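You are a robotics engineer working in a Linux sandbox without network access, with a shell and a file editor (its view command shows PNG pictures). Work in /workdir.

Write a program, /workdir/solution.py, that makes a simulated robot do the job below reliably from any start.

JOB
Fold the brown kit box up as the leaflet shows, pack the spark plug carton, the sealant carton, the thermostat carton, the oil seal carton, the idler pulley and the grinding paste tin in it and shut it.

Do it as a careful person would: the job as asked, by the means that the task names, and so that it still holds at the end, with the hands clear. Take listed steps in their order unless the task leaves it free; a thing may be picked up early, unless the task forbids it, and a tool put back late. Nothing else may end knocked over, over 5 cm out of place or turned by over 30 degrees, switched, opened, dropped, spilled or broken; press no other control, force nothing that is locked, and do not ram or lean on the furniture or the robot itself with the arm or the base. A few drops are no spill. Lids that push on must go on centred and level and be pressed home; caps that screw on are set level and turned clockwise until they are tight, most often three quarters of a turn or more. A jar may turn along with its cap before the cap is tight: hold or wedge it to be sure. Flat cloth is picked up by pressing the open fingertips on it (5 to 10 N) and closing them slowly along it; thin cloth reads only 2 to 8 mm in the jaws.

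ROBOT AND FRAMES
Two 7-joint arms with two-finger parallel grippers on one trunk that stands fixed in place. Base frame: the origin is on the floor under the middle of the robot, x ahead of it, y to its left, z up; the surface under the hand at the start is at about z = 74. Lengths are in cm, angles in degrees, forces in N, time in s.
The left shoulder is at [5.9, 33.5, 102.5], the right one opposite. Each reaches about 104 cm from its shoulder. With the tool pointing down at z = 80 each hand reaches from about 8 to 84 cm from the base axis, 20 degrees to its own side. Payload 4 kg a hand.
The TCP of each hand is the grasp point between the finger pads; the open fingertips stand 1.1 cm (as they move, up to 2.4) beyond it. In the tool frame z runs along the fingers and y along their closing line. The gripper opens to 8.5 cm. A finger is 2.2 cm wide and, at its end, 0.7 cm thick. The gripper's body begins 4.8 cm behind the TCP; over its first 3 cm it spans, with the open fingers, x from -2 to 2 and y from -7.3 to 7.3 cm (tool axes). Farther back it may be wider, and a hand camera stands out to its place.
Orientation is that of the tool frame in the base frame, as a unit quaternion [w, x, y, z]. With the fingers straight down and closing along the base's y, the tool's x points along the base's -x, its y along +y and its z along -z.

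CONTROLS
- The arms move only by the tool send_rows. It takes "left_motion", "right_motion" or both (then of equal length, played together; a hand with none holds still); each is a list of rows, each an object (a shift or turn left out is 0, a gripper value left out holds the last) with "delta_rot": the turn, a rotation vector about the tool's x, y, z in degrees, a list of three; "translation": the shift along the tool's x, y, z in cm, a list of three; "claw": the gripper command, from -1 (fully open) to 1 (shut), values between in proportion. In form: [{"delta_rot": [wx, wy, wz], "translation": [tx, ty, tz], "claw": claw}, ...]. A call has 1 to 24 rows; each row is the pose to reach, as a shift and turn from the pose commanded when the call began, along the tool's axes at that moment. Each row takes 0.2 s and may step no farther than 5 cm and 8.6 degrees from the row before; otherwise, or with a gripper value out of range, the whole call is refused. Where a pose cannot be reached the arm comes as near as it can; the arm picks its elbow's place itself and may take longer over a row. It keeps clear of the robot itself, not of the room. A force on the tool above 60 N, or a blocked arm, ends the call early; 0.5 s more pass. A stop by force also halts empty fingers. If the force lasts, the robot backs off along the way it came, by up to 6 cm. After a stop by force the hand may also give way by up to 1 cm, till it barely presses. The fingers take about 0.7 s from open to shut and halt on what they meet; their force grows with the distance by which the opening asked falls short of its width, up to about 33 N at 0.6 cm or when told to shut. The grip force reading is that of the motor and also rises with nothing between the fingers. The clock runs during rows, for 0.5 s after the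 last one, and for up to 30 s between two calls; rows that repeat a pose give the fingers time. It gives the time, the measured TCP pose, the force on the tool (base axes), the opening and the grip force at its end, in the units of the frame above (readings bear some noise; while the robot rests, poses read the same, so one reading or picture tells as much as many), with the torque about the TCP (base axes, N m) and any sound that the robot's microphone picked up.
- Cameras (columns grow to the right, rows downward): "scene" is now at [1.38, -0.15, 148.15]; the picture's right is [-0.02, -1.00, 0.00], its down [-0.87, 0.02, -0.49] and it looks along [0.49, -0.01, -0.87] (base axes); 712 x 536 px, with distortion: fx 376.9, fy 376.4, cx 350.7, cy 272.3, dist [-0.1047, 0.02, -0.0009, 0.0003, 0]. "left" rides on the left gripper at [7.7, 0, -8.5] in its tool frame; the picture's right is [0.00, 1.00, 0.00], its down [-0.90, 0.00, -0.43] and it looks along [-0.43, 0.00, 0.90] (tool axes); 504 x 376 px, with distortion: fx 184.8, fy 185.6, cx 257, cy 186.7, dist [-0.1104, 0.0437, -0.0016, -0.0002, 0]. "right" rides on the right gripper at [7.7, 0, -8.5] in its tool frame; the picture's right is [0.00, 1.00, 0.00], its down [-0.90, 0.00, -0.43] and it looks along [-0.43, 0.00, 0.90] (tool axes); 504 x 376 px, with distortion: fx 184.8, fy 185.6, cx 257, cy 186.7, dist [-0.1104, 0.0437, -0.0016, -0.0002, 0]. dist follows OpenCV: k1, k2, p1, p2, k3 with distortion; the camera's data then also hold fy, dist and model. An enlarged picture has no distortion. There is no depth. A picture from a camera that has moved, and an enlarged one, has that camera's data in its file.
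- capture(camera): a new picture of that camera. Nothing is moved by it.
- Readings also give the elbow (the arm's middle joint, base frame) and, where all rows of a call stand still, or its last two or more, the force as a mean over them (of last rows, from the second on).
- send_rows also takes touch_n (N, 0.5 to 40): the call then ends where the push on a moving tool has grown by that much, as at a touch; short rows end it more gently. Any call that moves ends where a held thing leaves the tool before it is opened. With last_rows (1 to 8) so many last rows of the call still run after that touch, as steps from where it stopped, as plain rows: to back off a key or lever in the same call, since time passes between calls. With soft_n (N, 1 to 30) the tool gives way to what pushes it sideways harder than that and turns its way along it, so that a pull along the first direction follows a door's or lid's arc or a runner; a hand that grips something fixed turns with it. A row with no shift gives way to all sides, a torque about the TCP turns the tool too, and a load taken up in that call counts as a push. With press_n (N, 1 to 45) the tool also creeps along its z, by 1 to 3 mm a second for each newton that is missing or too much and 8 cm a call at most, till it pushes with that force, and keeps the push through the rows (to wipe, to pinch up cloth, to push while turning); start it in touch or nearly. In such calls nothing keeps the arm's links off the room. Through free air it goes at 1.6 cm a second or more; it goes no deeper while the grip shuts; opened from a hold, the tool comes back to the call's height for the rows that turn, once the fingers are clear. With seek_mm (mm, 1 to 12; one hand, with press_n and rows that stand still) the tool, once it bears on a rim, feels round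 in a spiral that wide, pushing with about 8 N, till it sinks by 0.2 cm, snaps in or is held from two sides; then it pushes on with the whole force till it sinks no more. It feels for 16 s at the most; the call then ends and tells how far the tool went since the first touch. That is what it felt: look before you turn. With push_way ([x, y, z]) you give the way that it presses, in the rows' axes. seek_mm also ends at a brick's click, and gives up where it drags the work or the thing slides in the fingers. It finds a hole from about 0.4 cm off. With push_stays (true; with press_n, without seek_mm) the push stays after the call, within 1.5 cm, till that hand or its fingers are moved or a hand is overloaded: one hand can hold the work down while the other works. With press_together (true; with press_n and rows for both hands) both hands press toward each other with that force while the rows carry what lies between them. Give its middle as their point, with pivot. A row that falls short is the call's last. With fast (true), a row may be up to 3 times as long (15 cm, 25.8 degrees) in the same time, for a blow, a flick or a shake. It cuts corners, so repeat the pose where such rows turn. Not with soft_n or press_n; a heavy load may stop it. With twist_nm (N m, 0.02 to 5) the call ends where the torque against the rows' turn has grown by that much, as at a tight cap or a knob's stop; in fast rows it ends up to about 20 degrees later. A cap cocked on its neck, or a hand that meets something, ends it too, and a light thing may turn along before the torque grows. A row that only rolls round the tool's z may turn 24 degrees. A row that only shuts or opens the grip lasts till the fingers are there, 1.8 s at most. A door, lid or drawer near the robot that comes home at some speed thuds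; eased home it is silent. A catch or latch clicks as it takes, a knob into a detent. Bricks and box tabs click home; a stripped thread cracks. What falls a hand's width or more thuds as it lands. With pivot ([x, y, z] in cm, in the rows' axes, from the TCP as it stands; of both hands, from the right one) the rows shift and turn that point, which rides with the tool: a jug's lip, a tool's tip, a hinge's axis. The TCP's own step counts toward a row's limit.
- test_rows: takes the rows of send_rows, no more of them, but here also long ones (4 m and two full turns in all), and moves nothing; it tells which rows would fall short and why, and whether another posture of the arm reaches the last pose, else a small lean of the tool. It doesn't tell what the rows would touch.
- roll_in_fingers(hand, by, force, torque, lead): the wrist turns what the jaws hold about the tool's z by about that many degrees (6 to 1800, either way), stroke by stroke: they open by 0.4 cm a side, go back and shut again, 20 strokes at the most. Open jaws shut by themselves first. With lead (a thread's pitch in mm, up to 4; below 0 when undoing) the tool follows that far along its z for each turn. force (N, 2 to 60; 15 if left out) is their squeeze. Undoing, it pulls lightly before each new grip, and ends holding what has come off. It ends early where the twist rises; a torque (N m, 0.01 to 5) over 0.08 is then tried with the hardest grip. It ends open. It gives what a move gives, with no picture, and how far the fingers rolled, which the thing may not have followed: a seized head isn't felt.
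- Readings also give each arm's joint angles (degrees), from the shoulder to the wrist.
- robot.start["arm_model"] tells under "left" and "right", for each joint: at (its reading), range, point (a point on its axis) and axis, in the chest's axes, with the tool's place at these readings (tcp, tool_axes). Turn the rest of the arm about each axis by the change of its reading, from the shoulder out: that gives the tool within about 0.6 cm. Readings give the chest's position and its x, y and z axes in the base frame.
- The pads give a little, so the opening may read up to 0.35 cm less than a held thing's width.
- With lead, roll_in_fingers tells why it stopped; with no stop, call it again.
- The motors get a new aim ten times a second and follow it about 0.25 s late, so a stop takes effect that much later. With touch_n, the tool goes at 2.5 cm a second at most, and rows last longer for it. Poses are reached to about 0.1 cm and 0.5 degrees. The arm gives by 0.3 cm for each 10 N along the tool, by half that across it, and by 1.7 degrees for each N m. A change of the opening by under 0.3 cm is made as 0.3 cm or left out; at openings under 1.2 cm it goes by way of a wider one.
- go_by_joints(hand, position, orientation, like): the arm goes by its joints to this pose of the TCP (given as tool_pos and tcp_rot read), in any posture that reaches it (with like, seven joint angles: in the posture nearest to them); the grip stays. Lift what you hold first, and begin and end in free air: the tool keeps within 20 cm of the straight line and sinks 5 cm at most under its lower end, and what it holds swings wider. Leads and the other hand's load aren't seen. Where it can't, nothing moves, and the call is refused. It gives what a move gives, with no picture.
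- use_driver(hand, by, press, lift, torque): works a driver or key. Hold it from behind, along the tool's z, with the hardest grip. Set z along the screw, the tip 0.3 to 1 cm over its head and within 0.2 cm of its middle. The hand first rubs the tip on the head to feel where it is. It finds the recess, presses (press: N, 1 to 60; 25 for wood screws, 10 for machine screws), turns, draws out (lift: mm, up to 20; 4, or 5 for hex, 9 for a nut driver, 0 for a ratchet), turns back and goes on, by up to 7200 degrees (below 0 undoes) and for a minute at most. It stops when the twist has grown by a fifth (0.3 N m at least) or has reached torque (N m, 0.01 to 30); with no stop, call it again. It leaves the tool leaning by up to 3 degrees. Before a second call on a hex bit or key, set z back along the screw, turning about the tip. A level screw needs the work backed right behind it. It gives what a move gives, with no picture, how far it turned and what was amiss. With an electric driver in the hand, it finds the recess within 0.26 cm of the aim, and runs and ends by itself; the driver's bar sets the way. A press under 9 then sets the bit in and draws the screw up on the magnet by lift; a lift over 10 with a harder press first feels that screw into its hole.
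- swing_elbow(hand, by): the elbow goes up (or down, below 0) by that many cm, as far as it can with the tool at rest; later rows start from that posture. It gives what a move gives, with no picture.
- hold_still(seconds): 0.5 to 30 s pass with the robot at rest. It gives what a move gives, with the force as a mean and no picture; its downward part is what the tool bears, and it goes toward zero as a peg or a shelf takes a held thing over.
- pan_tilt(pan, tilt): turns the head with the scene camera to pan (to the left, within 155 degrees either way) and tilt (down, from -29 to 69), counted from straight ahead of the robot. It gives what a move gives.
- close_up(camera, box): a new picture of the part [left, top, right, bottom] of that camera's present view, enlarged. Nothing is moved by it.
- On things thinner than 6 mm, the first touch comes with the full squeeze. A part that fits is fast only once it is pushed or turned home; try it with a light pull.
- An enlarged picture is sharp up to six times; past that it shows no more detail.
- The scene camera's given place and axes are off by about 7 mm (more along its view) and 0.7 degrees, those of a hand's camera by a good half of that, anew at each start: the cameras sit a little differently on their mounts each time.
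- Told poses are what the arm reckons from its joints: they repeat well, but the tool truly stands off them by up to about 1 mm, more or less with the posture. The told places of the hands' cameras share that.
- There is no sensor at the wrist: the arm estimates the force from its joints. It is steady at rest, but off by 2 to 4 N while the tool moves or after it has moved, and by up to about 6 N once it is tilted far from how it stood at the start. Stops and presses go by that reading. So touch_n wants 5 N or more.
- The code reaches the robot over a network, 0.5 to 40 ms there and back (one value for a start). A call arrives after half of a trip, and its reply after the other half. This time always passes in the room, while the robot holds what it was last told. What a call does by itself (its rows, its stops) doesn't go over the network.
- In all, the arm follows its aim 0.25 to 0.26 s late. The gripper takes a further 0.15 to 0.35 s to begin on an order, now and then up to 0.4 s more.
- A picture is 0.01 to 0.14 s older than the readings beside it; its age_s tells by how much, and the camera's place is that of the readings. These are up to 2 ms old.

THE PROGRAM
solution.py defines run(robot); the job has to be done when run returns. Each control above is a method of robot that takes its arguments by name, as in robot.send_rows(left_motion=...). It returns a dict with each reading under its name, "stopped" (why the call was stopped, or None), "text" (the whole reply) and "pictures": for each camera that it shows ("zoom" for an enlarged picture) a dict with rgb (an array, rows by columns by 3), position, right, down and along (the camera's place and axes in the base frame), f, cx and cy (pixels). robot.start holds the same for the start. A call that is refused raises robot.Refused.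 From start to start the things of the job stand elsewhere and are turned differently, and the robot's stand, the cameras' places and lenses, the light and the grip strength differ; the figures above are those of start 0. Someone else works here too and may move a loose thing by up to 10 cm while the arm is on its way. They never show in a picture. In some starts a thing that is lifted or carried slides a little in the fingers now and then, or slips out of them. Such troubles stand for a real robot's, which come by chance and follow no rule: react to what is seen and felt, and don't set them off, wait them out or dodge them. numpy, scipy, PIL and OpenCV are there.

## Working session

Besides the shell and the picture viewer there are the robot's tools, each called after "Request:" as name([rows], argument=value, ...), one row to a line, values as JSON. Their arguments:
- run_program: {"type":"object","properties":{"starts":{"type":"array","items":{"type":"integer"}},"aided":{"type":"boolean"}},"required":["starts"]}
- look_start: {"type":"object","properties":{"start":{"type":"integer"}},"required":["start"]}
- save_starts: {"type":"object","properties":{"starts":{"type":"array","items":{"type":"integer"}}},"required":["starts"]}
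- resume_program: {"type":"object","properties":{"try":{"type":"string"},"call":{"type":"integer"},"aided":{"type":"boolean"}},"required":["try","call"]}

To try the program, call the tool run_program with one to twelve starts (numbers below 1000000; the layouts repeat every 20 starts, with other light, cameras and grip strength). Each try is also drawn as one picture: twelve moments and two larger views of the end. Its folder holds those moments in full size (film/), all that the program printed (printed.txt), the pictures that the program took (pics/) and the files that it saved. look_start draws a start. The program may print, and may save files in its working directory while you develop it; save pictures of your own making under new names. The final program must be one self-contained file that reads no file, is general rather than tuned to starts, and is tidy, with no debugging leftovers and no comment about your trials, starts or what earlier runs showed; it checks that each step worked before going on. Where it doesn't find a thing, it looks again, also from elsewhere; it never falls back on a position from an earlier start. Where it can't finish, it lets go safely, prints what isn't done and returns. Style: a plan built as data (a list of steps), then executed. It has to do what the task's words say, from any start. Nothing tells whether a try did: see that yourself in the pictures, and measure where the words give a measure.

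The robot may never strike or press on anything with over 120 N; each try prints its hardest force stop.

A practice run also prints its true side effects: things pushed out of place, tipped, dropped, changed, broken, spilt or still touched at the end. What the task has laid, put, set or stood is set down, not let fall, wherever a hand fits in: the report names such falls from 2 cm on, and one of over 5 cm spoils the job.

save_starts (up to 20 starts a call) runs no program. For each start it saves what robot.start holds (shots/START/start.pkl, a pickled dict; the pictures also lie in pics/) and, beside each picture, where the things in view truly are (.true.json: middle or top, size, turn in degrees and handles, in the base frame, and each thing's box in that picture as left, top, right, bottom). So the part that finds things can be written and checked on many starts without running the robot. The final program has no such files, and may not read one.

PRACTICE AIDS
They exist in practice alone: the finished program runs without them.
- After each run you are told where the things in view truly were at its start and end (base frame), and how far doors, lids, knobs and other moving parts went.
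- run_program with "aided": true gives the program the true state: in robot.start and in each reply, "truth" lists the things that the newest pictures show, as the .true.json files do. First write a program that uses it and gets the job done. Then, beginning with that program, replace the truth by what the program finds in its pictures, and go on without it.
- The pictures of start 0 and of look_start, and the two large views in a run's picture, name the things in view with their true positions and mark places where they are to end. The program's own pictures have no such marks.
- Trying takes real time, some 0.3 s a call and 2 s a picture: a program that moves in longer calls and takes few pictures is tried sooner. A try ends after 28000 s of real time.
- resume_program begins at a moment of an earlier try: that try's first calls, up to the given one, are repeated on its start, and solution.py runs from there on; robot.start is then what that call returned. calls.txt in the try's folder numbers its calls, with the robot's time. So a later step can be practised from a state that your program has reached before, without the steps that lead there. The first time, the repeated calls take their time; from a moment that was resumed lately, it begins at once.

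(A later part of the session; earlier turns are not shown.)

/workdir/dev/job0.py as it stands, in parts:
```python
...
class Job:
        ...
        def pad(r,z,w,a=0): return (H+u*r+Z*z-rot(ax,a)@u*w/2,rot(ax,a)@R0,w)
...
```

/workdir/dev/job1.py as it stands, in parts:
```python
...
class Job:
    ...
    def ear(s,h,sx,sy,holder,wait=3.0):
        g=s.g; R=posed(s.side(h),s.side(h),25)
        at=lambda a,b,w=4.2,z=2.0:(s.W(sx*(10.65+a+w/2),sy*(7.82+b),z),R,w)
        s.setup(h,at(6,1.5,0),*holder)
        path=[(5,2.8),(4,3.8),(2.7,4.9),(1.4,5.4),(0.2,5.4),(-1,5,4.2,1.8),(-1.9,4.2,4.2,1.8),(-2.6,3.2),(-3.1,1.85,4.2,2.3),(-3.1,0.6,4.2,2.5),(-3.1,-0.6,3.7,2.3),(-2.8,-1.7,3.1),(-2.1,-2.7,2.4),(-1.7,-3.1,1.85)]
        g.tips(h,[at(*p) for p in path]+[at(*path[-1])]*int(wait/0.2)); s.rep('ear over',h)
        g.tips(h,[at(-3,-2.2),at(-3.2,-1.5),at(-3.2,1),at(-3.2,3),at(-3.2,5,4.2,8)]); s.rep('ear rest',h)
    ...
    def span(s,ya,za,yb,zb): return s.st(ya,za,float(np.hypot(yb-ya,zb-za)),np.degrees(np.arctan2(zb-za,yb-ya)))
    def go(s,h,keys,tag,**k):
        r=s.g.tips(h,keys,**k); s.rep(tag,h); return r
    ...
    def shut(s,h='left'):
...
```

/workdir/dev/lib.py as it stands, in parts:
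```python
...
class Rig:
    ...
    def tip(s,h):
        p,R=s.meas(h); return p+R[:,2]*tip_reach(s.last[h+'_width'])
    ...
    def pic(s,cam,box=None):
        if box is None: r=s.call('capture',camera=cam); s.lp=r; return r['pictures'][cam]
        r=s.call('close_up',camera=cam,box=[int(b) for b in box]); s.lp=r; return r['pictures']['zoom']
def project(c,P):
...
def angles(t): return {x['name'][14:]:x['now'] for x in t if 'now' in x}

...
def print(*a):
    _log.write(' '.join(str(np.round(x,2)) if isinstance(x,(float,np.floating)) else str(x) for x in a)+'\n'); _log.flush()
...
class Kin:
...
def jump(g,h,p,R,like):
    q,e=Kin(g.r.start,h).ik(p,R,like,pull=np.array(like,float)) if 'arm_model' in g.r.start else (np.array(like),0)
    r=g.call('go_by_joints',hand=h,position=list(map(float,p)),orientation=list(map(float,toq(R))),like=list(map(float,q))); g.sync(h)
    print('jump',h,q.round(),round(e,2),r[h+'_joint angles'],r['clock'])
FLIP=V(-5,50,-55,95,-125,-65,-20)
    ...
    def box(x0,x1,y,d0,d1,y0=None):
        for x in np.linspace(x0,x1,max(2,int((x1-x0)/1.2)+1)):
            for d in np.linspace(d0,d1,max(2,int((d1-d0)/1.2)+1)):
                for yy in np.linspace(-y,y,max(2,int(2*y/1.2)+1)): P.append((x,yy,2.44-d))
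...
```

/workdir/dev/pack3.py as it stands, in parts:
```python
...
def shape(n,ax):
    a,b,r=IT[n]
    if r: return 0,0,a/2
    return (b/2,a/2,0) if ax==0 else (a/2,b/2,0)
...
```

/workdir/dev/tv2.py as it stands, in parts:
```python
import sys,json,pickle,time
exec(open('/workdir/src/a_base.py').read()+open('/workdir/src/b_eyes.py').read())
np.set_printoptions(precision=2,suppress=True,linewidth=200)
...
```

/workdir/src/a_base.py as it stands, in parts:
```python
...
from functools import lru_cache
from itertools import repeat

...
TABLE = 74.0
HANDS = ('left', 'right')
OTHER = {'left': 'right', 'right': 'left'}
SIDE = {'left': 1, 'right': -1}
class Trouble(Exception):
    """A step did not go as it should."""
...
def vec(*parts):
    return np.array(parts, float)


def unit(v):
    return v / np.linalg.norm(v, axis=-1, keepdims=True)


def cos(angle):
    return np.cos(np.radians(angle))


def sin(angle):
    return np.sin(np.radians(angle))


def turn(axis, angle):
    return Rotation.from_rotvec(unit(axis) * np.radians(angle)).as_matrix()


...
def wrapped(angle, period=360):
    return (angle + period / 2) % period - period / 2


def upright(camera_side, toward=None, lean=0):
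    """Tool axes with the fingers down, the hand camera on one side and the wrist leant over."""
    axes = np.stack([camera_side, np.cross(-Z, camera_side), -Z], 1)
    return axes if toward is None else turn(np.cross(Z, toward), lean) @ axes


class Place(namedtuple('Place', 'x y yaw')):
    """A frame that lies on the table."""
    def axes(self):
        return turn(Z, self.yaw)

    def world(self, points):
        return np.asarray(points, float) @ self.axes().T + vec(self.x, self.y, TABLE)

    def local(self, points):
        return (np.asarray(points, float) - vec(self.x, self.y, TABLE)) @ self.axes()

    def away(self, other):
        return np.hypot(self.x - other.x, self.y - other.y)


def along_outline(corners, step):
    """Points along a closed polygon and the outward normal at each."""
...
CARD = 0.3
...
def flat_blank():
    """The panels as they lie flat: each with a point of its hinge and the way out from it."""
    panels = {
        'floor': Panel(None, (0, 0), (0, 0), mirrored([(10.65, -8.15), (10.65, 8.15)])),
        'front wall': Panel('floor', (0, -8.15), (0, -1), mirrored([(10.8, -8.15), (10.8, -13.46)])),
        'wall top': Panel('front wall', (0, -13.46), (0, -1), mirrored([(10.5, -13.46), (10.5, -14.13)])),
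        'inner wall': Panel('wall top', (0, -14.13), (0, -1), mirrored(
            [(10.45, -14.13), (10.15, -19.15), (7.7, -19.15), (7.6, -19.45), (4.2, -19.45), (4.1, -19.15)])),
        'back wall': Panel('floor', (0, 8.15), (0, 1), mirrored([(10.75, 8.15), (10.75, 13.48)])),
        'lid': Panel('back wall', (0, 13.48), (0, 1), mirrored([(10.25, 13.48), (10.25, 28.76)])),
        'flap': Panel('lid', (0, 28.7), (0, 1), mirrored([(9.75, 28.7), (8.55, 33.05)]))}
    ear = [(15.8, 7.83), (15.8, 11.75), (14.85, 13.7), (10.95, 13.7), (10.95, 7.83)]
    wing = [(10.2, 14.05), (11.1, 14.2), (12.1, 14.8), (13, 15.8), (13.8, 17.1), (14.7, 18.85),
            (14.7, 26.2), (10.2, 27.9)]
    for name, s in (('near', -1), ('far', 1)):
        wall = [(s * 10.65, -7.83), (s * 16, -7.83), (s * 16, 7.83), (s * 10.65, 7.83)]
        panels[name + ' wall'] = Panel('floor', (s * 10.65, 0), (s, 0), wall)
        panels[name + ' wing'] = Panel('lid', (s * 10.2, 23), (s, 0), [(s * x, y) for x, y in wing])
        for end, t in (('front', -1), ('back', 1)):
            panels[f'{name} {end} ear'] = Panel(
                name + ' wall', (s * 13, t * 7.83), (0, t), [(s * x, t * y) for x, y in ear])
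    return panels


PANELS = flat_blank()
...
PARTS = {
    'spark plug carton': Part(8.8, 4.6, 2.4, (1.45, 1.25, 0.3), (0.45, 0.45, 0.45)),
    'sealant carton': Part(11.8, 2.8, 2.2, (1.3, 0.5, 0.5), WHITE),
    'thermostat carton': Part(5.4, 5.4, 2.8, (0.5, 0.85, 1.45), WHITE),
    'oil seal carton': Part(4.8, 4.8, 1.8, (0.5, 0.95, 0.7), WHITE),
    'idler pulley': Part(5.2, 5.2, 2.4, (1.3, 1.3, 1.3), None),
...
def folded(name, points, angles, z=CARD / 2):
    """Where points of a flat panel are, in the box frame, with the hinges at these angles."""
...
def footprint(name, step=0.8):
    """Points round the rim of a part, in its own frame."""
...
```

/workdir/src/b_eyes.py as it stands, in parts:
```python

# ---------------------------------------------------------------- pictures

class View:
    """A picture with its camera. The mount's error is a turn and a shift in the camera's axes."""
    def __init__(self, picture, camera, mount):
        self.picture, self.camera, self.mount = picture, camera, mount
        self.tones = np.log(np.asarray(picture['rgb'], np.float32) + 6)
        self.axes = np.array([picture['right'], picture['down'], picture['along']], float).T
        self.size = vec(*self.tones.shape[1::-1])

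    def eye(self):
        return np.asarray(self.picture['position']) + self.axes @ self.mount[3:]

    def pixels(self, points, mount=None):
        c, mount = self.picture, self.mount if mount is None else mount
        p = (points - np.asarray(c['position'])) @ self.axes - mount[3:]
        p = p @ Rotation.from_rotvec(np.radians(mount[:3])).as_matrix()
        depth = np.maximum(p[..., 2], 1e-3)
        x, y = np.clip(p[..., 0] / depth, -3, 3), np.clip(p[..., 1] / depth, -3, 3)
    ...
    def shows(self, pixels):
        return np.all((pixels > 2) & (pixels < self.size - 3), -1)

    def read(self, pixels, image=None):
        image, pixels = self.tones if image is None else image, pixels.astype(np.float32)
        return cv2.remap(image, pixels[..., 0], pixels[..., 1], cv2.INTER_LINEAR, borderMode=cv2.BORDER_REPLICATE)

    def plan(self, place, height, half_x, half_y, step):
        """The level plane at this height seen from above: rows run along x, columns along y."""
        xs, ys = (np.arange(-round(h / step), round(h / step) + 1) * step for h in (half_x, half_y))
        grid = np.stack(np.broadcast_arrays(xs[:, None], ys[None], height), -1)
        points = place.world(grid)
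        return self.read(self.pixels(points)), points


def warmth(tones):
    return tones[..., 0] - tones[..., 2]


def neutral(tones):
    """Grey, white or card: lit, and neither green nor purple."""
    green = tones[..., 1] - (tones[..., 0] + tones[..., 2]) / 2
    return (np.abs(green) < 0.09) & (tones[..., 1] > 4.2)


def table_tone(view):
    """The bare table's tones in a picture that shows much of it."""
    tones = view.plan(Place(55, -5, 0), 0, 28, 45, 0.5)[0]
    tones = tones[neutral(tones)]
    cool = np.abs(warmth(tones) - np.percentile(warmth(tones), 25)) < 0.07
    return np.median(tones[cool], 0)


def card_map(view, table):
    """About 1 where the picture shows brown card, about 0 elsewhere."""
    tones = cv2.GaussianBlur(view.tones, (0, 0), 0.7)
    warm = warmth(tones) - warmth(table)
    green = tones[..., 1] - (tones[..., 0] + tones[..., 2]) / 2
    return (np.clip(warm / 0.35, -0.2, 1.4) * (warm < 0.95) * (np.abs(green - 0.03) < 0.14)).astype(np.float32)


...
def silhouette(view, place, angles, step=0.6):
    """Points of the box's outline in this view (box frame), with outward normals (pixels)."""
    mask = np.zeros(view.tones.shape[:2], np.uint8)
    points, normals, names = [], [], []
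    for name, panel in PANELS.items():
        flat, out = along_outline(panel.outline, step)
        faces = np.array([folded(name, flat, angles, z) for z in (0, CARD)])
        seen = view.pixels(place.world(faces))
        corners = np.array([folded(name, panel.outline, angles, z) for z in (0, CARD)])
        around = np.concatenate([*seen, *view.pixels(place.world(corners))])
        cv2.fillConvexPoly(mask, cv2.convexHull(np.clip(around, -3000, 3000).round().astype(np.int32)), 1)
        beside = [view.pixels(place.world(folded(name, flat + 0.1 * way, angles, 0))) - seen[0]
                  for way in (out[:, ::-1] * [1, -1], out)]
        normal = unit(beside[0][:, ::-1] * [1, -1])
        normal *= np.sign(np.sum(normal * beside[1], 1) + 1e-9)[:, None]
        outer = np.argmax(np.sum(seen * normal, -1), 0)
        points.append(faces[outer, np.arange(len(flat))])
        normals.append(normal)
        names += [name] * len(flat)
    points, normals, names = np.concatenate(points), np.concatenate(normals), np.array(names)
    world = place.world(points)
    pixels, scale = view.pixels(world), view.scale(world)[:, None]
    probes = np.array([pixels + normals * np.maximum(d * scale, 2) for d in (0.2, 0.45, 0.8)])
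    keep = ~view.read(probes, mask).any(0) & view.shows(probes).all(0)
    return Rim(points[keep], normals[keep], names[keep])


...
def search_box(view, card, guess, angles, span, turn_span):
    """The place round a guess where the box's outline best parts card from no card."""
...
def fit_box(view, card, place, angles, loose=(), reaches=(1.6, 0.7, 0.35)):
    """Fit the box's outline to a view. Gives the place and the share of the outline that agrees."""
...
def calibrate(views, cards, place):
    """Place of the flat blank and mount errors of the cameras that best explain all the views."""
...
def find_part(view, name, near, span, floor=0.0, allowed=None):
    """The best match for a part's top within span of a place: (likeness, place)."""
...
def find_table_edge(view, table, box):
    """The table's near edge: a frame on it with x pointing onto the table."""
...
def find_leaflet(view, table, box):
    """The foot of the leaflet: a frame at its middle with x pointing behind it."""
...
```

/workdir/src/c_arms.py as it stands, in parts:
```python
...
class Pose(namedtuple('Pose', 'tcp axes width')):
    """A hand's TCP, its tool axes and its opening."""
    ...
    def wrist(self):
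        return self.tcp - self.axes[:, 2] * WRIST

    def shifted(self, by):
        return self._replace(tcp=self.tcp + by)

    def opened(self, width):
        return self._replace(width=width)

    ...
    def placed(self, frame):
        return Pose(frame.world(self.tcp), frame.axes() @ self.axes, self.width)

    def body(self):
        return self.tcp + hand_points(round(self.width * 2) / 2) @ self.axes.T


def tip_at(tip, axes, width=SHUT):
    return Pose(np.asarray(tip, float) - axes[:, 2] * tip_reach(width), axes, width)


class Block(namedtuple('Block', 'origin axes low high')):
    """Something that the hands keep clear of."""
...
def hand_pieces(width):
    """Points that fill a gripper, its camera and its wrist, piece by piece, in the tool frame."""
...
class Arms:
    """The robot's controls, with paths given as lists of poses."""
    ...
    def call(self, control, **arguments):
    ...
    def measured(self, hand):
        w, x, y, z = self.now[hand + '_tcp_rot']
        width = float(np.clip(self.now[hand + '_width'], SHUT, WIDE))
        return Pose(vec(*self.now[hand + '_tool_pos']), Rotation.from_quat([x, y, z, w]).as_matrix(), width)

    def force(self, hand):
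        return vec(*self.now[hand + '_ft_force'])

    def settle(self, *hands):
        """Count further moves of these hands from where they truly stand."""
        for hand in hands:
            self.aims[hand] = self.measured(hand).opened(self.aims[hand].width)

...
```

```bash
cd /workdir; python3 - <<'E'
s=open('src/b_eyes.py').read()
s=s.replace("""        self.size = vec(*self.tones.shape[1::-1])
""","""        self.size = vec(*self.tones.shape[1::-1])
        self.hidden = np.zeros(self.tones.shape[:2], np.uint8)

    def paint(self, mask, points):
        \"\"\"Fill in, on a mask, the convex body that these points span.\"\"\"
        points = points[(points - self.eye()) @ self.axes[:, 2] > 1]
        if len(points) > 2:
            pixels = np.clip(self.pixels(points), -3000, 3000).round().astype(np.int32)
            cv2.fillConvexPoly(mask, cv2.convexHull(pixels), 1)
""")
s=s.replace("""    mask = np.zeros(view.tones.shape[:2], np.uint8)
    points, normals, names = [], [], []""","""    mask = view.hidden.copy()
    points, normals, names = [], [], []""")
s=s.replace("""        around = np.concatenate([*seen, *view.pixels(place.world(corners))])
        cv2.fillConvexPoly(mask, cv2.convexHull(np.clip(around, -3000, 3000).round().astype(np.int32)), 1)
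""","""        view.paint(mask, place.world(np.concatenate([*faces, *corners])))
""")
s=s.replace("""    keep = ~view.read(probes, mask).any(0) & view.shows(probes).all(0)
""","""    keep = ~view.read(probes, mask).any(0) & view.shows(probes).all(0) & (view.read(pixels[None], view.hidden)[0] == 0)
""")
open('src/b_eyes.py','w').write(s)
E
cat > src/d_work.py <<'E'

# ---------------------------------------------------------------- what is known of the table

def at(x, y, z, axes, width=SHUT):
    return tip_at(vec(x, y, z), axes, width)


def own_side(hand):
    return Y * SIDE[hand]


def aside(hand):
    """Where a hand waits, in the box frame, so that the box can be seen."""
    return at(0, 34 if hand == 'left' else -23, 14, upright(own_side(hand)))


def parked(hand):
    """Where a hand waits, in the base frame, so that the whole table can be seen."""
    return at(30, 46 * SIDE[hand], TABLE + 18, upright(own_side(hand)))


class Work:
    """The arms, the cameras and what they have found."""

    def __init__(self, robot):
        self.arms = Arms(robot)
        self.mounts = {camera: np.zeros(6) for camera in ('scene',) + HANDS}
        self.tables = {}
        self.overview = self.box = self.edge = self.leaflet = self.station = self.first_side = None
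        self.angles, self.loose, self.parts, self.carried = {}, set(), {}, {}

    def move(self, paths, frame=None, **options):
        """Play paths that are given in the box frame, or in another frame on the table."""
        frame = frame or self.box
        self.arms.move({hand: [pose.placed(frame) for pose in path] for hand, path in paths.items()}, **options)

    def route(self, hand, goal):
        """A way through free air to a pose in the base frame: over the box, and round the leaflet."""
        start = self.arms.aims[hand]
        ends = self.box.local([start.tip(), goal.tip()])
        over_lid = self.angles.get('back wall') and ends[:, 1].max() > 9 and ends[:, 1].min() < 30
        height = max(20 if over_lid else 9, ends[:, 2].min())
        ways = []
        for pose, end in zip((start, goal), ends):
            high = pose.shifted(Z * max(0, height - end[2]))
            ways.append([high] + [high.shifted(-X * (end[0] - 14))] * int(end[0] > 20))
        return ways[0] + ways[1][::-1] + [goal]

    def travel(self, goals, **options):
        self.arms.move({hand: self.route(hand, goal) for hand, goal in goals.items()}, **options)
        self.arms.settle(*goals)

    def stand_aside(self, *hands):
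        self.travel({hand: aside(hand).opened(self.arms.aims[hand].width).placed(self.box) for hand in hands})

    def view(self, camera, around=None):
        """A new picture; with points to show, an enlarged one of the scene camera."""
        if around is None:
            picture = self.arms.call('capture', camera=camera)['pictures'][camera]
        else:
            pixels = self.overview.pixels(around)
            window = np.clip([pixels.min(0), pixels.max(0)], 0, self.overview.size - 1)
            picture = self.arms.call('close_up', camera=camera, box=window.round().astype(int).ravel().tolist())
            picture = picture['pictures']['zoom']
        view = View(picture, camera, self.mounts[camera])
        for hand in HANDS:
            pose = self.arms.measured(hand)
            for piece in hand_pieces(round(pose.width * 2) / 2)[(5 if hand == camera else 0):]:
                view.paint(view.hidden, pose.tcp + piece @ pose.axes.T)
            if camera == 'scene':
                joints = np.array([pose.wrist(), self.arms.now[hand + '_elbow']])
                view.paint(view.hidden, (joints[:, None] + 6.5 * np.r_[np.eye(3), -np.eye(3)]).reshape(-1, 3))
        view.hidden = cv2.dilate(view.hidden, np.ones((9, 9), np.uint8))
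        if around is None and camera == 'scene':
            self.overview = view
        return view

    def close_view(self):
        corners = np.concatenate([folded(name, panel.outline, self.angles) for name, panel in PANELS.items()])
        margin = 4 * np.r_[np.eye(3), -np.eye(3)]
        return self.view('scene', self.box.world((corners[:, None] + margin).reshape(-1, 3)))

    def look(self):
        """Find the box again, far and wide if need be. Gives the view."""
        for wide in (False, True):
            if wide:
                view = self.view('scene')
                guess = search_box(view, card_map(view, self.tables['scene']), self.box, self.angles, 14, 33)
                self.box, known = guess, self.box
            view = self.close_view()
            place, agreement = fit_box(view, card_map(view, self.tables['scene']), self.box, self.angles, self.loose)
            if agreement > 0.6 or (wide and agreement > 0.35):
                self.box = place
                return view
        self.box = known
        raise Trouble('the box is not to be seen as it should be')

    def expect(self, **limits):
        """Look at the box, and make sure that these hinges stand within their limits."""
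        limits = {name.replace('_', ' '): span for name, span in limits.items()}
        self.check(limits)

    def blocks(self, but):
        """The box, the leaflet and the parts, but for one."""
        blocks = [self.arms.leaflet]
        for name, place in self.parts.items():
            half = vec(*PARTS[name][:2], 0) / 2 * (1 if PARTS[name].band else 0.85)
            if name != but:
                blocks.append(Block(place.world(0 * Z), place.axes(), -half, half + Z * PARTS[name].height))
        for name, panel in PANELS.items():
            if self.angles.get(name) or (self.angles.get('back wall') and name == 'lid'):
                origin, *ends = self.box.world(folded(name, [(0, 0), (1, 0), (0, 1)], self.angles))
                x, y = ends - origin
                low, high = np.min(panel.outline, 0), np.max(panel.outline, 0)
                blocks.append(Block(origin, np.stack([x, y, np.cross(x, y)], 1), (*low, -0.15), (*high, 0.15)))
        return blocks
E
```

```text
(no output)
```

```bash
cd /workdir; python3 - <<'E'
s=open('src/d_work.py').read()
a=s.index("    def expect("); b=s.index("    def blocks(")
s=s[:a]+'''    def hinge(self, view, name):
        return hinge_angle(view, self.box, self.angles, name)

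    def confirm(self, name, low, high):
        """Stand aside, and see that this panel's hinge has come to rest within these limits."""
        self.stand_aside(*HANDS)
        self.angles[name] = (low + high) / 2
        self.loose.add(name)
        self.angles[name] = self.hinge(self.look(), name)
        if not low <= self.angles[name] <= high:
            raise Trouble(f'the {name} stands at {self.angles[name]:.0f} degrees')
        self.loose.discard(name)

'''+s[b:]
open('src/d_work.py','w').write(s)
E
cat > src/e_ready.py <<'E'

# ---------------------------------------------------------------- getting ready

POSTURE = [-48, 50, -115, 106, -136, -98, 19]
# Where fingers come down beside the blank, in the box frame.
FINGER_ROOM = [(0, -22.5), (0, 36.2)] + [(s * x, y) for s in (-1, 1)
                                         for x, y in ((17.8, 23), (19, 0), (19, 10.5), (19, -10.5))]
BLANK = cKDTree(np.concatenate([along_outline(panel.outline, 0.7)[0] for panel in PANELS.values()]))


def turn_wrists(work):
    """Bring the arms into the posture in which the hands can turn and lean as the folds need."""
    arms = work.arms
    ready = {hand: Pose(vec(36, 28 * SIDE[hand], 104), upright(own_side(hand)), SHUT) for hand in HANDS}
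    arms.move({hand: [ready[hand]._replace(axes=arms.aims[hand].axes)] for hand in HANDS})
    for hand, pose in ready.items():
        x, y, z, w = Rotation.from_matrix(pose.axes).as_quat().tolist()
        arms.call('go_by_joints', hand=hand, position=pose.tcp.tolist(), orientation=[w, x, y, z], like=POSTURE)
        arms.settle(hand)
        if arms.now[hand + '_joint angles'][5] > 0:
            raise Trouble(f'the {hand} wrist has not turned over')
    arms.call('pan_tilt', pan=-5, tilt=54)


def find_blank(work):
    """Find the flat blank, and use it to learn how the three cameras truly sit."""
    work.arms.move({hand: [parked(hand)] for hand in HANDS})
    overview = work.view('scene')
    work.tables['scene'] = table_tone(overview)
    work.box = search_box(overview, card_map(overview, work.tables['scene']), Place(54, -10, 0), {}, 26, 54)
    views = [overview, work.close_view()]
    for camera, tips in ((own_side, {'left': (0, 25, 17), 'right': (0, -11, 17)}),
                         (lambda hand: -X, {'left': (-9, 19, 9), 'right': (-9, -12, 9)})):
        work.travel({hand: tip_at(work.box.world(tips[hand]), upright(camera(hand))) for hand in HANDS})
        views += [work.view(hand) for hand in HANDS]
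    for view in views[2:4]:
        work.tables[view.camera] = table_tone(view)
    cards = [card_map(view, work.tables[view.camera]) for view in views]
    box, mounts, agreeing = calibrate(views, cards, work.box)
    if agreeing < 40:
        raise Trouble('the cameras do not agree about the blank')
    work.box, work.mounts = box, mounts


def survey(work):
    """Find the table's edge, the leaflet and the six parts."""
    view, table = work.overview, work.tables['scene']
    work.edge = find_table_edge(view, table, work.box)[1]
    work.leaflet = find_leaflet(view, table, work.box)[1]
    slope = work.leaflet.axes() @ turn(Y, 15)
    work.arms.leaflet = Block(work.leaflet.world(0 * Z), slope, (0, -21.5, 0), (14, 21.5, 31))
    for name in PARTS:
        locate(work, name, view)


def edge_risk(work, place, point):
    """A panel is lifted from the table or from clear beyond its edge, but not from right at the edge."""
    overhang = -work.edge.local(place.world((*point, 0)))[0]
    return max(0, min(overhang + 3.2, 1.8 - overhang))


def leaflet_risk(work, place, points):
    x, y, _ = work.leaflet.local(place.world(np.c_[points, np.zeros(len(points))])).T
    gap = np.hypot(np.minimum(x, 0), np.maximum(np.abs(y) - 21, 0)) - np.maximum(x, 0) * (np.abs(y) < 21)
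    return 0.3 * max(0, 4.5 - gap.min()) + 4 * max(0, 1 - gap.min())


def wall_risk(work, place, side):
    if side < 0:
        return 3 * edge_risk(work, place, (-16, 0))
    return leaflet_risk(work, place, [(19.5, 0)]) + 0.3 * max(0, place.x - 55)


def glide(start, end):
    """The places that the blank passes on its way."""
    count = int(start.away(end) / 1.5 + abs(end.yaw - start.yaw) / 3) + 1
    return [Place(*p) for p in np.linspace(start, end, count + 1)]


def room_left(work, station, points):
    """How far these points on the table are from the blank's way and from the fingers' room."""
    flat = [place.local(points)[..., :2] for place in glide(work.box, station)]
    fingers = np.minimum(cKDTree(FINGER_ROOM).query(flat[-1])[0],
                         np.linalg.norm(flat[0] - (19 * work.first_side, 0), axis=-1))
    return np.minimum(BLANK.query(flat)[0].min(0) - 1.0, fingers - 2.6)


def in_the_way(work, station):
    return [name for name, place in work.parts.items()
            if room_left(work, station, place.world(footprint(name, 1.6))).min() < 0]


def choose_station(work):
    """Choose the wall that is raised first, and the place to which the blank is then moved by it."""
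    def risk(place):
        floor = work.edge.local(place.world([(-10.65, -8, 0), (-10.65, 8, 0), (-11.4, 23, 0)]))[:, 0].min()
        return (3 * edge_risk(work, place, (-14.7, 23)) + 4 * max(0, 1.2 - floor)
                + (wall_risk(work, place, -1) if work.first_side > 0 else 0)
                + leaflet_risk(work, place, [(19.5, -12), (19.5, 0), (19.5, 12), (18.2, 23)])
                + 0.5 * max(0, place.x - 55) + 0.3 * max(0, 44 - place.x)
                + 0.006 * (place.y + 9) ** 2 + 0.006 * place.yaw ** 2 + 0.01 * place.away(work.box))

    work.first_side = min((-1, 1), key=lambda side: wall_risk(work, work.box, side) + 0.2 * side)
    places = [Place(*p) for p in product(np.arange(39, 58, 0.5), range(-17, -1), range(-9, 10, 3))]
    least = np.inf
    for cost, place in sorted((risk(place), place) for place in places):
        if cost >= least:
            break
        cost += 0.6 * len(in_the_way(work, place))
        if cost < least:
            least, work.station = cost, place


def free_spot(work, name, hand):
    """The nearest bare place on the table where a part is out of the way."""
    part, place = PARTS[name], work.parts[name]
    tones, points = work.overview.plan(Place(52, -5, 0), 0, 36, 66, 1.0)
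    table = work.tables['scene']
    bare = neutral(tones) & (np.abs(warmth(tones) - warmth(table)) < 0.13) & (tones[..., 1] > table[1] - 0.6)
    bare &= (work.edge.local(points)[..., 0] > 0) & work.overview.shows(work.overview.pixels(points))
    bare |= (np.hypot(points[..., 0] - place.x, points[..., 1] - place.y) < part.length / 2 + 4) & (
        work.edge.local(points)[..., 0] > 0)
    clear = cv2.distanceTransform(np.pad(bare, 1).astype(np.uint8), cv2.DIST_L2, 5)[1:-1, 1:-1]
    reach = np.linalg.norm(points[..., :2] - SHOULDERS[hand][:2], axis=-1)
    spots = points[(clear > part.length / 2 + 2) & (reach > 29) & (reach < 68)]
    blocks = work.blocks(name)
    for x, y, _ in sorted(spots, key=lambda p: np.hypot(p[0] - place.x, p[1] - place.y)):
        rim = place._replace(x=x, y=y).world(footprint(name, 1.6))
        if (room_left(work, work.station, rim).min() > 1.2 and blocks[0].gap(rim) > 7
                and all(block.gap(rim + Z) > 3.2 for block in blocks[1:])):
            return place._replace(x=x, y=y)
    raise Trouble(f'there is no free spot for the {name}')


def clear_the_way(work):
    """Set aside the parts that lie where the blank or the fingers have to go."""
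    for name in in_the_way(work, work.station):
        hand = nearer_hand(work, name)
        grip = sight(work, name, hand)
        spot = free_spot(work, name, hand)
        level = grip._replace(side=0)
        carry(work, name, hand, grip, level, spot)
        sight(work, name, hand, level)
        work.stand_aside(hand)
    if in_the_way(work, work.station):
        raise Trouble('a part is still in the way')
E
sed -i 's/^from itertools import repeat/from itertools import product, repeat/' src/a_base.py
cat > src/f_fold.py <<'E'

# ---------------------------------------------------------------- folding

WALLS = {-1: 'near wall', 1: 'far wall'}


def holding(hand, spot, z, lean=25):
    return at(*spot, z, upright(own_side(hand), own_side(hand), lean))


def leaning(angle, camera=-1):
    """Fingers that close along y, with the wrist leant toward the lid's side."""
    return turn(-X, angle) @ upright(camera * X)


def take_places(work, hand, first, spot, lean=25):
    """One hand goes to its first pose while the other comes to press the card down at a spot."""
    other, before = OTHER[hand], work.box
    work.travel({hand: first.shifted(Z * max(0, 9 - first.tip()[2])).placed(before),
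                 other: holding(other, spot, 9, lean).placed(before)})
    work.look()
    if work.box.away(before) > 2 or abs(work.box.yaw - before.yaw) > 8:
        raise Trouble('the box has been moved')
    work.move({hand: [first], other: [holding(other, spot, z, lean) for z in (1.5, 0.3, -1.0)]})
    if work.arms.force(other)[2] < 8:
        raise Trouble(f'the {other} hand does not bear on the card')


def beside(name, camera):
    """Makes poses of the shut fingers by their distance out from a panel's hinge and their height."""
    panel = PANELS[name]
    hinge, out = vec(*panel.hinge, 0), vec(*panel.out, 0)
    return lambda r, z, tilt=0: tip_at(hinge + out * r + Z * z, turn(np.cross(out, Z), tilt) @ upright(camera))


def peel(work, hand, pose, length, spot, top=44):
    """Lift a flat panel's edge by friction, then get the fingertip under it and push it up."""
    edge = pose(length, 0).placed(work.box).tip()
    low = -0.1 if work.edge.local(edge)[0] < -0.5 else -0.6
    take_places(work, hand, pose(length + 1.6, 1.5, 8), spot)
    inward = [pose(length + r, z, 8) for r, z in ((1.6, 0.3), (1.6, low), (0.66, low), (-0.14, low), (-0.94, low))]
    upward = [pose(length * cos(a) - 0.94, length * sin(a), 8) for a in (0, 3, 7, *np.linspace(12, top, 7), top, top, top)]
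    work.move({hand: inward + upward})
    under = [pose(length + r, z) for r, z in ((0.8, 3.5), (2.2, 1.4), (2, 0.1), (1, 0.1))]
    onward = [pose(length * cos(a) - 0.275 - 0.005 * a, 0.1 + length * (sin(a) - sin(15))) for a in (15, 20, 27, 35, 45, 58)]
    work.move({hand: under + onward})


def crease(work, hand, name, length, bend, spot, camera=None):
    """Fold a panel well past its place and keep it there a while, as it springs back."""
    pose, radius = beside(name, own_side(hand) if camera is None else camera), length - 1.05

    def bent(angle):
        return pose(radius * cos(angle) + 0.15 * sin(angle) + 0.66,
                    min(radius - 0.8, 0.15 + radius * sin(angle) - 0.15 * cos(angle)))

    peel(work, hand, pose, length, spot)
    work.move({hand: [bent(a) for a in np.linspace(95, bend, 8)] + [bent(bend)] * 16})
    work.move({hand: [bent(a) for a in np.linspace(bend, 95, 4)[1:]] + [pose(2.2, length + 1.5)]})


def raise_side_wall(work, first):
    side = work.first_side if first else -work.first_side
    crease(work, 'right', WALLS[side], 5.35, 182, (-6 * side, 1))
    ears = [name for name, panel in PANELS.items() if panel.parent == WALLS[side]]
    work.angles.update(dict.fromkeys(ears, -30))
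    work.loose.update(ears)
    work.confirm(WALLS[side], 78, 102)


def move_blank(work):
    """Take the blank by its standing wall and bring it to the station."""
    def grip(z, width):
        return at(10.65 * work.first_side, 0, z, upright(own_side('right')), width)

    if work.box.away(work.station) < 0.6 and abs(work.box.yaw - work.station.yaw) < 2:
        return
    work.travel({'right': grip(9, 3.5).placed(work.box)})
    work.look()
    held = grip(2.6, SHUT)
    work.move({'right': [grip(9, 3.5), held.opened(3.5)] + [held] * 4})
    if not 0.12 < work.arms.measured('right').width < 0.7:
        raise Trouble('the wall is not in the fingers')
    way = [held.shifted(0.4 * Z).placed(place) for place in glide(work.box, work.station)]
    work.arms.move({'right': way + [held.placed(work.station)] * 2})
    work.box = work.station
    work.move({'right': [held.opened(3.5)] * 3 + [grip(9, 3.5)]})
    work.stand_aside('right')
    work.look()
    if work.box.away(work.station) > 1 or abs(work.box.yaw - work.station.yaw) > 3:
        raise Trouble('the blank is not at the station')


def fold_ear(work, hand, side):
    """Sweep the inner finger round a side wall's ear. Each hand does the ears of its own side."""
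    end = SIDE[hand]

    def pose(out, along, width=4.2, z=2.0):
        return at(side * (10.65 + out + width / 2), end * (7.82 + along), z,
                  upright(own_side(hand), own_side(hand), 25), width)

    take_places(work, hand, pose(6, 1.5, 1.5), (0, -4 * end))
    sweep = [pose(*point) for point in (
        (5, 2.8, 2.4), (4, 3.8, 3.3), (2.7, 4.9), (1.4, 5.4), (0.2, 5.4), (-1, 5, 4.2, 1.8), (-1.9, 4.2, 4.2, 1.8),
        (-2.6, 3.2), (-3.1, 1.85, 4.2, 2.3), (-3.1, 0.6, 4.2, 2.5), (-3.1, -0.6, 3.7, 2.3), (-2.8, -1.7, 3.1),
        (-2.1, -2.7, 2.4), (-1.7, -3.1, 1.85))]
    work.move({hand: sweep + sweep[-1:] * 10})
    work.move({hand: [pose(-3, -2.2), pose(-3.2, -1.5), pose(-3.2, 1), pose(-3.2, 3), pose(-3.2, 5, 4.2, 8)]})
    work.confirm(f"{'near' if side < 0 else 'far'} {'front' if end < 0 else 'back'} ear", 72, 105)


def straddle(y, z, width, lean, x=4.5):
    """The right hand open across the front wall, given by the tip of its outer finger."""
    return at(x, y + width / 2 * cos(lean), z + width / 2 * sin(lean), turn(X, lean) @ upright(X), width)


def raise_front_wall(work):
    """Stand the inner wall up, take it in the fingers and swing the front wall up by it."""
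    def pose(r, z, tilt=0):
        return beside('inner wall', X)(r - 0.33, z, tilt)

    def grip(angle, lean, width, along=3.0, back=0.0):
        return at(0, -back - 8.15 - 5.97 * cos(angle) + along * sin(lean), 0.2 + 5.97 * sin(angle) + along * cos(lean),
                  leaning(lean, 1), width)

    peel(work, 'right', pose, 5.35, (0, 3.5), top=50)
    push = [pose(r, z) for r, z in ((0.5, 3.6), (-1.5, 3.4), (-3, 2.6), (-3, 2.6), (-3, 2.6), (-1, 3.6), (1.5, 6.5))]
    work.move({'right': push + [grip(0, 0, 6, 7, 1)] * 2 + [grip(0, 0, 6, 3, 1)] + [grip(0, 0, SHUT)] * 5})
    if not 0.12 < work.arms.measured('right').width < 0.7:
        raise Trouble('the inner wall is not in the fingers')
    work.move({'right': [grip(a, 0.2 * a, SHUT) for a in (6, 14, 24, 36, 48, 60, 72, 84, 84, 84, 84, 84)]})
    work.move({'right': [grip(84, 17, 4)] * 3 + [grip(70, 14, 4, 5), grip(60, 10, 4, 7.5), at(0, -18.5, 12, upright(X), 4),
                                                 straddle(-19, 6, 5, 58), straddle(-17, 3.5, 5, 58)]})


def latch_front_wall(work):
    """Roll the inner wall over the ears, then press on the top and squeeze till its tabs click in."""
    def pinch(width, z=1.5):
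        return at(4.5, -8.3 + max(width, 0.93) / 2, z, upright(X), width)

    def press(z, y=-7.9):
        return at(-6.5, y, z, upright(Y, unit(vec(-0.5, 1, 0)), 32))

    work.move({'right': [straddle(-12, 3.7, 5, 58), straddle(-10, 4.3, 5, 58)]
               + [straddle(-8.3, 4.5, width, 58) for width in (5, 4.5, 4, 3.5, 3.2, 3.2)]})
    work.move({'right': [straddle(-8.3, *key) for key in (
        (4.3, 2.8, 45), (4.0, 2.4, 30), (3.6, 2.1, 15), (3.0, 2.1, 0), (2.0, 2.1, 0), (1.5, 2.1, 0))]})
    work.move({'left': [holding('left', spot, z) for spot, z in (((0, 3.5), 1), ((-2, 4), 8), ((-6.5, 4), 8))]})
    work.arms.settle('left')
    work.move({'left': [press(z) for z in (8.5, 7, 6.2, 5.0, 4.2, 3.5, 3.5)]})
    work.arms.clicks = 0
    for _ in range(6):
        work.move({'right': [pinch(1.5)] * 3 + [pinch(SHUT)] * 5})
        work.move({'right': [pinch(1.5)] * 4})
        if work.arms.clicks >= 2:
            break
    work.move({'left': [press(8), press(9, 4)]})
    work.move({'right': [pinch(2.4)] * 3 + [pinch(4, 3), pinch(4, 8)]})


def close_front(work):
    raise_front_wall(work)
    latch_front_wall(work)
    work.angles.update({'wall top': 88, 'inner wall': 92})
    work.confirm('front wall', 82, 98)


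def fold_wing(work, side):
    name = 'near wing' if side < 0 else 'far wing'
    crease(work, 'left', name, 4.5, 170, (-4 * side, 21.5))
    work.confirm(name, 86, 108)


def fold_flap(work):
    crease(work, 'left', 'flap', 4.35, 115, (0, 16.5), camera=-X)
    work.confirm('flap', 35, 85)


def on_lid(back, lid, along, inward, x=0.0):
    """A point by its distance along the lid from the hinge, and off the lid's inner face."""
    return vec(x, 8.16 + 5.32 * cos(back) + along * cos(back + lid) - inward * sin(back + lid),
               0.15 + 5.32 * sin(back) + along * sin(back + lid) + inward * cos(back + lid))


def raise_lid(work):
    """Lift the lid by its near wing, then push it upright from behind to crease the back wall's hinge."""
    def grip(angle, width, inward=1.9):
        axes = turn(-X, 25 - 0.72 * angle) @ upright(Y)
        return tip_at(on_lid(angle, 0, 8.5, inward, -10.3 + 0.06 * inward), turn(Y, 4) @ axes, width)

    def push(angle):
        return tip_at(on_lid(angle, 0, 12, -0.6), leaning(50))

    take_places(work, 'left', grip(0, 3, 6.5), (2, 1.5), lean=18)
    work.move({'left': [grip(0, 3)] + [grip(0, SHUT)] * 4})
    if not 0.12 < work.arms.measured('left').width < 0.7:
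        raise Trouble('the wing is not in the fingers')
    work.move({'left': [grip(a, SHUT) for a in (3, 8, 14, 20, 28, 36, 44, 52, 60)] + [grip(68, SHUT)] * 11})
    work.angles['back wall'] = 22
    work.loose.update(('back wall', 'lid', 'flap', 'near wing', 'far wing'))
    work.move({'left': [grip(68, 3)] * 3 + [grip(64, 3, 5), grip(60, 3, 9), at(-10, 12, 26, upright(Y)),
                                            at(0, 30, 22, leaning(30)), at(0, 32, 10, leaning(50)), at(0, 28, 4, leaning(50))]})
    work.move({'left': [push(a) for a in (15, 25, 35, 45, 55, 65, 75, 85)] + [push(93)] * 9})
    work.move({'left': [push(a) for a in (80, 65, 50, 38, 25)] + [at(0, 33, 6, leaning(50))]})
    work.confirm('back wall', 20, 60)


def shut_lid(work):
    """The left hand swings the lid over and presses it home; the right one tucks the flap in."""
    def push(back, lid):
        return tip_at(on_lid(back, lid, 11, -0.5), leaning(50 - 0.3 * lid))

    def steady(z, y=-7.35):
        return at(0, y, z, leaning(-55, 1))

    def tuck(lid, flap, along=2.3):
        point = on_lid(90, lid, 15.25 + along * cos(flap) + 0.15 * sin(flap), along * sin(flap) - 0.15 * cos(flap))
        return tip_at(point + vec(0, -0.38, -0.54), leaning(-55, 1))

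    work.travel({'left': at(0, 33, 10, leaning(50)).placed(work.box), 'right': steady(9).placed(work.box)})
    work.look()
    work.move({'left': [at(0, 29, 4, leaning(50)), push(25, 0)], 'right': [steady(z) for z in (9, 7, 6, 5.3)]})
    work.move({'left': [push(a, 0) for a in (35, 45, 55, 65, 75, 85, 90)] + [push(90, a) for a in (10, 20, 30, 36, 42, 48)]})
    work.move({'right': [steady(7, -9), steady(7, -14)]})
    work.move({'left': [push(90, a) for a in (56, 64, 69, 69)]})
    work.move({'right': [tuck(69, 50, 3.2)] + [tuck(69, flap) for flap in (70, 90, 105, 115, 115)]})
    work.move({'left': [push(90, a) for a in (72, 75, 78, 80, 80)], 'right': [tuck(a, 115) for a in (71, 73, 75, 77, 77)]})
    work.move({'right': [tuck(77, 115).shifted(vec(0, -2, 0.3)), steady(9, -15)]})
    work.move({'left': [push(90, a) for a in (84, 88, 91)] + [push(90, 93)] * 15})
    work.move({'left': [push(90, 93).shifted(Z * z) for z in (0.5, 1, 2, 4, 8)]})
    work.angles.update({'back wall': 90, 'flap': 90})
    work.loose.clear()
    work.confirm('lid', 86, 98)
E
cat > src/g_pack.py <<'E'

# ---------------------------------------------------------------- packing

# A grip in a part's own frame: the hand camera's bearing, the lean about the closing line, the
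# lean across it, the shift toward the camera, the fingertips' height and the opening to spare.
Grip = namedtuple('Grip', 'bearing lean side shift depth spare')
# A part is set down at the first point of its track, then slid along it; the fingers close across.
Slot = namedtuple('Slot', 'across shift track')
SLOTS = {
    'spark plug carton': Slot('x', 0, [(4.2, -1), (6.3, -2.3)]),
    'idler pulley': Slot('x', 0, [(0.3, 3.9), (1.5, 4.75), (6.1, 4.75)]),
    'sealant carton': Slot('y', -1.8, [(-3.4, 3.3), (-3.4, 5.8)]),
    'thermostat carton': Slot('x', 0, [(-3.8, -2), (-6.1, -3.9)]),
    'grinding paste tin': Slot('x', 0, [(-0.5, 1.1), (-1.5, 1.6), (-6.4, 1.6)]),
    'oil seal carton': Slot('y', 0, [(0.3, -1.4)])}


def in_box(work, place):
    x, y, _ = work.box.local(place.world(0 * Z))
    return bool(work.angles.get('front wall')) and abs(x) < 10 and abs(y) < 7.5


def grip_pose(work, name, grip, place, spare=None):
    """The hand on a part that lies at this place; with no opening to spare it is shut."""
    width = PARTS[name].width
    axes = turn(Z, grip.bearing) @ upright(X)
    tip = axes[:, 0] * grip.shift + Z * (grip.depth + CARD * in_box(work, place))
    axes = turn(axes[:, 1], grip.lean) @ turn(axes[:, 0], grip.side) @ axes
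    return tip_at(tip, axes, width).opened(SHUT if spare is None else min(WIDE, width + spare)).placed(place)


def hover(work, name, grip):
    pose = grip_pose(work, name, grip, work.parts[name], WIDE)
    return pose.shifted(-8.5 * pose.axes[:, 2])


def nearer_hand(work, name):
    return 'left' if work.box.local(work.parts[name].world(0 * Z))[1] > 6 else 'right'


def choose_grip(work, name, hand):
    """The most upright grip that is within reach and leaves room for the hand."""
    part, place, blocks = PARTS[name], work.parts[name], work.blocks(name)
    period = 15 if part.band is None else 90 if part.length == part.width else 180
    options = []
    for bearing, lean, side, spare in product(
            range(0, 360, period), range(-30, 31, 6), range(-18, 19, 6), (2.6, 1.4)):
        swing = abs(wrapped(place.yaw + bearing - 90 * SIDE[hand]))
        depth = min(1.0, part.height / 3) + abs(sin(side)) * (part.width + spare) / 3
        if swing <= 100:
            cost = 0.002 * swing + 0.02 * abs(lean) + 0.06 * abs(side) + 0.4 * (spare < 2)
            options.append((cost, Grip(bearing, lean, side, SLOTS[name].shift, depth, spare)))
    best = (np.inf, None)
    for cost, grip in sorted(options):
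        if cost >= best[0]:
            break
        pose = grip_pose(work, name, grip, place, grip.spare)
        if 26.5 < np.linalg.norm(pose.wrist() - SHOULDERS[hand]) < 71:
            gap = min(block.gap(pose.body()) for block in blocks)
            best = min(best, (cost + 3 * max(0, 1 - gap) + 10 * max(0, -gap), grip))
    if best[1] is None:
        raise Trouble(f'the {name} is out of reach')
    return best[1]


def spot_part(work, view, name, near, span):
    """Look for a part in a view, and note where it lies. Tells whether it was there."""
    score, place = find_part(view, name, near, span)
    if score > 0.5:
        work.parts[name] = place
    return score > 0.5


def locate(work, name, view=None):
    """Search the table for a part: with the scene camera, then from elsewhere with the hands' cameras."""
    middle = Place(58, -8, 0)
    if view and spot_part(work, view, name, middle, 66):
        return
    work.travel({hand: parked(hand) for hand in HANDS})
    if spot_part(work, work.view('scene'), name, middle, 66):
        return
    for x, y in ((0, 0), (0, 35), (0, -30), (18, 35), (18, -30)):
        hand = 'left' if y > 0 else 'right'
        goal = at(x, y, 22, upright(own_side(hand)), WIDE).placed(work.box)
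        work.travel({hand: goal, OTHER[hand]: parked(OTHER[hand])})
        if spot_part(work, work.view(hand), name, Place(*goal.tcp[:2], 0), 28):
            return
    raise Trouble(f'the {name} is not to be seen')


def sight(work, name, hand, grip=None):
    """Bring a hand over a part and measure the part's place with its camera. Gives a grip for it."""
    for _ in range(4):
        aimed = work.parts[name]
        work.travel({hand: hover(work, name, grip or choose_grip(work, name, hand))})
        view = work.view(hand)
        if not (spot_part(work, view, name, aimed, 3) or spot_part(work, view, name, aimed, 14)):
            locate(work, name)
        elif work.parts[name].away(aimed) < 2.5:
            return choose_grip(work, name, hand)
        grip = None
    raise Trouble(f'the {name} does not lie still')


def take(work, name, hand, grip):
    """Come down round a part, gently, and shut the fingers on it."""
    place, width = work.parts[name], PARTS[name].width
    around = grip_pose(work, name, grip, place, grip.spare)
    work.arms.move({hand: [around.shifted(-height * around.axes[:, 2]) for height in (7.5, 3.2, 3.2)]})
    work.arms.move({hand: [around]}, step=1.1, touch_n=12)
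    work.arms.move({hand: [around.opened(SHUT)] * 2})
    if abs(work.arms.measured(hand).width - width + 0.1) > 0.45:
        raise Trouble(f'the {name} is not in the fingers')


def let_go(work, name, hand, spare=1.0):
    pose = work.arms.aims[hand].opened(PARTS[name].width + spare)
    work.arms.move({hand: [pose] * 3 + [pose.shifted(5 * Z)]})
    work.carried.pop(hand, None)


def carry(work, name, hand, grip, level, goal):
    """Pick a part up with one grip and set it down, flat, with the levelled one."""
    take(work, name, hand, grip)
    start, end = work.arms.aims[hand], grip_pose(work, name, level, goal)
    work.carried[hand] = (name, start)
    work.arms.move({hand: [start.shifted(Z), start.shifted(3.5 * Z)] + work.route(hand, end.shifted(4.5 * Z))[1:]},
                   carrying=True)
    if work.arms.measured(hand).width < PARTS[name].width - 0.6:
        raise Trouble(f'the {name} has slipped out')
    work.arms.move({hand: [end.shifted(Z * z) for z in (2.5, 1.2, 0.4, 0)]}, carrying=True)
    work.parts[name] = goal
    let_go(work, name, hand, 1.4)


def slot_place(work, name, hand, point, bearing):
    """The place of a part that is held at this bearing, at a point of its track."""
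    camera = 90 * SIDE[hand] if SLOTS[name].across == 'x' else 180
    return Place(*work.box.world((*point, 0))[:2], work.box.yaw + camera - bearing)


def slide_grip(work, name, hand):
    """A grip high on a part in the box, so that the knuckles clear the walls."""
    part = PARTS[name]
    bearing = wrapped(slot_place(work, name, hand, (0, 0), 0).yaw - work.parts[name].yaw)
    if part.band:
        period = 90 if part.length == part.width else 180
        bearing = period * round(bearing / period)
    return Grip(bearing, 0, 0, SLOTS[name].shift, min(1.6, part.height - 0.7), 1.4)


def pack(work, name):
    """Carry a part into the box, then slide it to its place there."""
    track = SLOTS[name].track
    hand = nearer_hand(work, name)
    if not in_box(work, work.parts[name]):
        grip = sight(work, name, hand)
        work.look()
        level = grip._replace(side=0, depth=min(1.0, PARTS[name].height / 3))
        carry(work, name, hand, grip, level, slot_place(work, name, hand, track[0], grip.bearing))
    for _ in range(3):
        sight(work, name, hand, slide_grip(work, name, hand))
        if not in_box(work, work.parts[name]):
            raise Trouble(f'the {name} is not in the box')
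        grip = slide_grip(work, name, hand)
        places = [slot_place(work, name, hand, point, grip.bearing) for point in track]
        if work.parts[name].away(places[-1]) < 0.6:
            return work.stand_aside(hand)
        take(work, name, hand, grip)
        ahead = places[1:] if work.parts[name].away(places[-1]) > 1.5 else []
        work.arms.move({hand: [grip_pose(work, name, grip, place).shifted(0.1 * Z) for place in ahead + places[-1:]]},
                       step=1.0, carrying=True)
        work.parts[name] = places[-1]
        let_go(work, name, hand, 0.7)
    raise Trouble(f'the {name} does not stay in its place')
E
cat > src/h_run.py <<'E'

# ---------------------------------------------------------------- the plan

Step = namedtuple('Step', 'name skill arguments', defaults=[()])
TRIES = 3
PLAN = [
    Step('turn the wrists over', turn_wrists),
    Step('find the blank', find_blank),
    Step('find the parts', survey),
    Step('choose where to fold', choose_station),
    Step('clear the way', clear_the_way),
    Step('raise the first side wall', raise_side_wall, (True,)),
    Step('move the blank', move_blank),
    Step('raise the second side wall', raise_side_wall, (False,)),
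    Step('fold the far front ear in', fold_ear, ('right', 1)),
    Step('fold the near front ear in', fold_ear, ('right', -1)),
    Step('fold the far back ear in', fold_ear, ('left', 1)),
    Step('fold the near back ear in', fold_ear, ('left', -1)),
    Step('roll the front wall over the ears', close_front),
    Step('fold the near wing', fold_wing, (-1,)),
    Step('fold the far wing', fold_wing, (1,)),
    Step('fold the flap', fold_flap),
    Step('raise the lid', raise_lid),
    *(Step(f'pack the {name}', pack, (name,)) for name in SLOTS),
    Step('shut the lid', shut_lid)]


def recover(work):
    """Put back what is still held, let go of the card, and bring the hands clear."""
    arms = work.arms
    arms.settle(*HANDS)
    for hand, (name, start) in list(work.carried.items()):
        if arms.measured(hand).width > 1.5:
            work.travel({hand: start.shifted(3.5 * Z)})
            arms.move({hand: [start.shifted(Z), start]})
            let_go(work, name, hand)
        work.carried.pop(hand, None)
    for hand in HANDS:
        pose = arms.measured(hand)
        if pose.width > 0.12:
            pose = pose.opened(min(WIDE, pose.width + 1.5))
        arms.move({hand: [pose] * 3 + [pose.shifted(Z * max(0, TABLE + 12 - pose.tip()[2]))]})
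    if work.box:
        work.stand_aside(*HANDS)


def attempt(work, step):
    for _ in range(TRIES):
        try:
            step.skill(work, *step.arguments)
            return True
        except Trouble as trouble:
            print(f'{step.name}: {trouble}')
        try:
            recover(work)
        except Trouble as trouble:
            print(f'clearing the hands: {trouble}')
    return False


def run(robot):
    work = Work(robot)
    for number, step in enumerate(PLAN):
        if not attempt(work, step):
            print('Not done:', '; '.join(left.name for left in PLAN[number:]))
            return
    print('The box is folded, packed and shut.')
E
```

```text
(no output)
```

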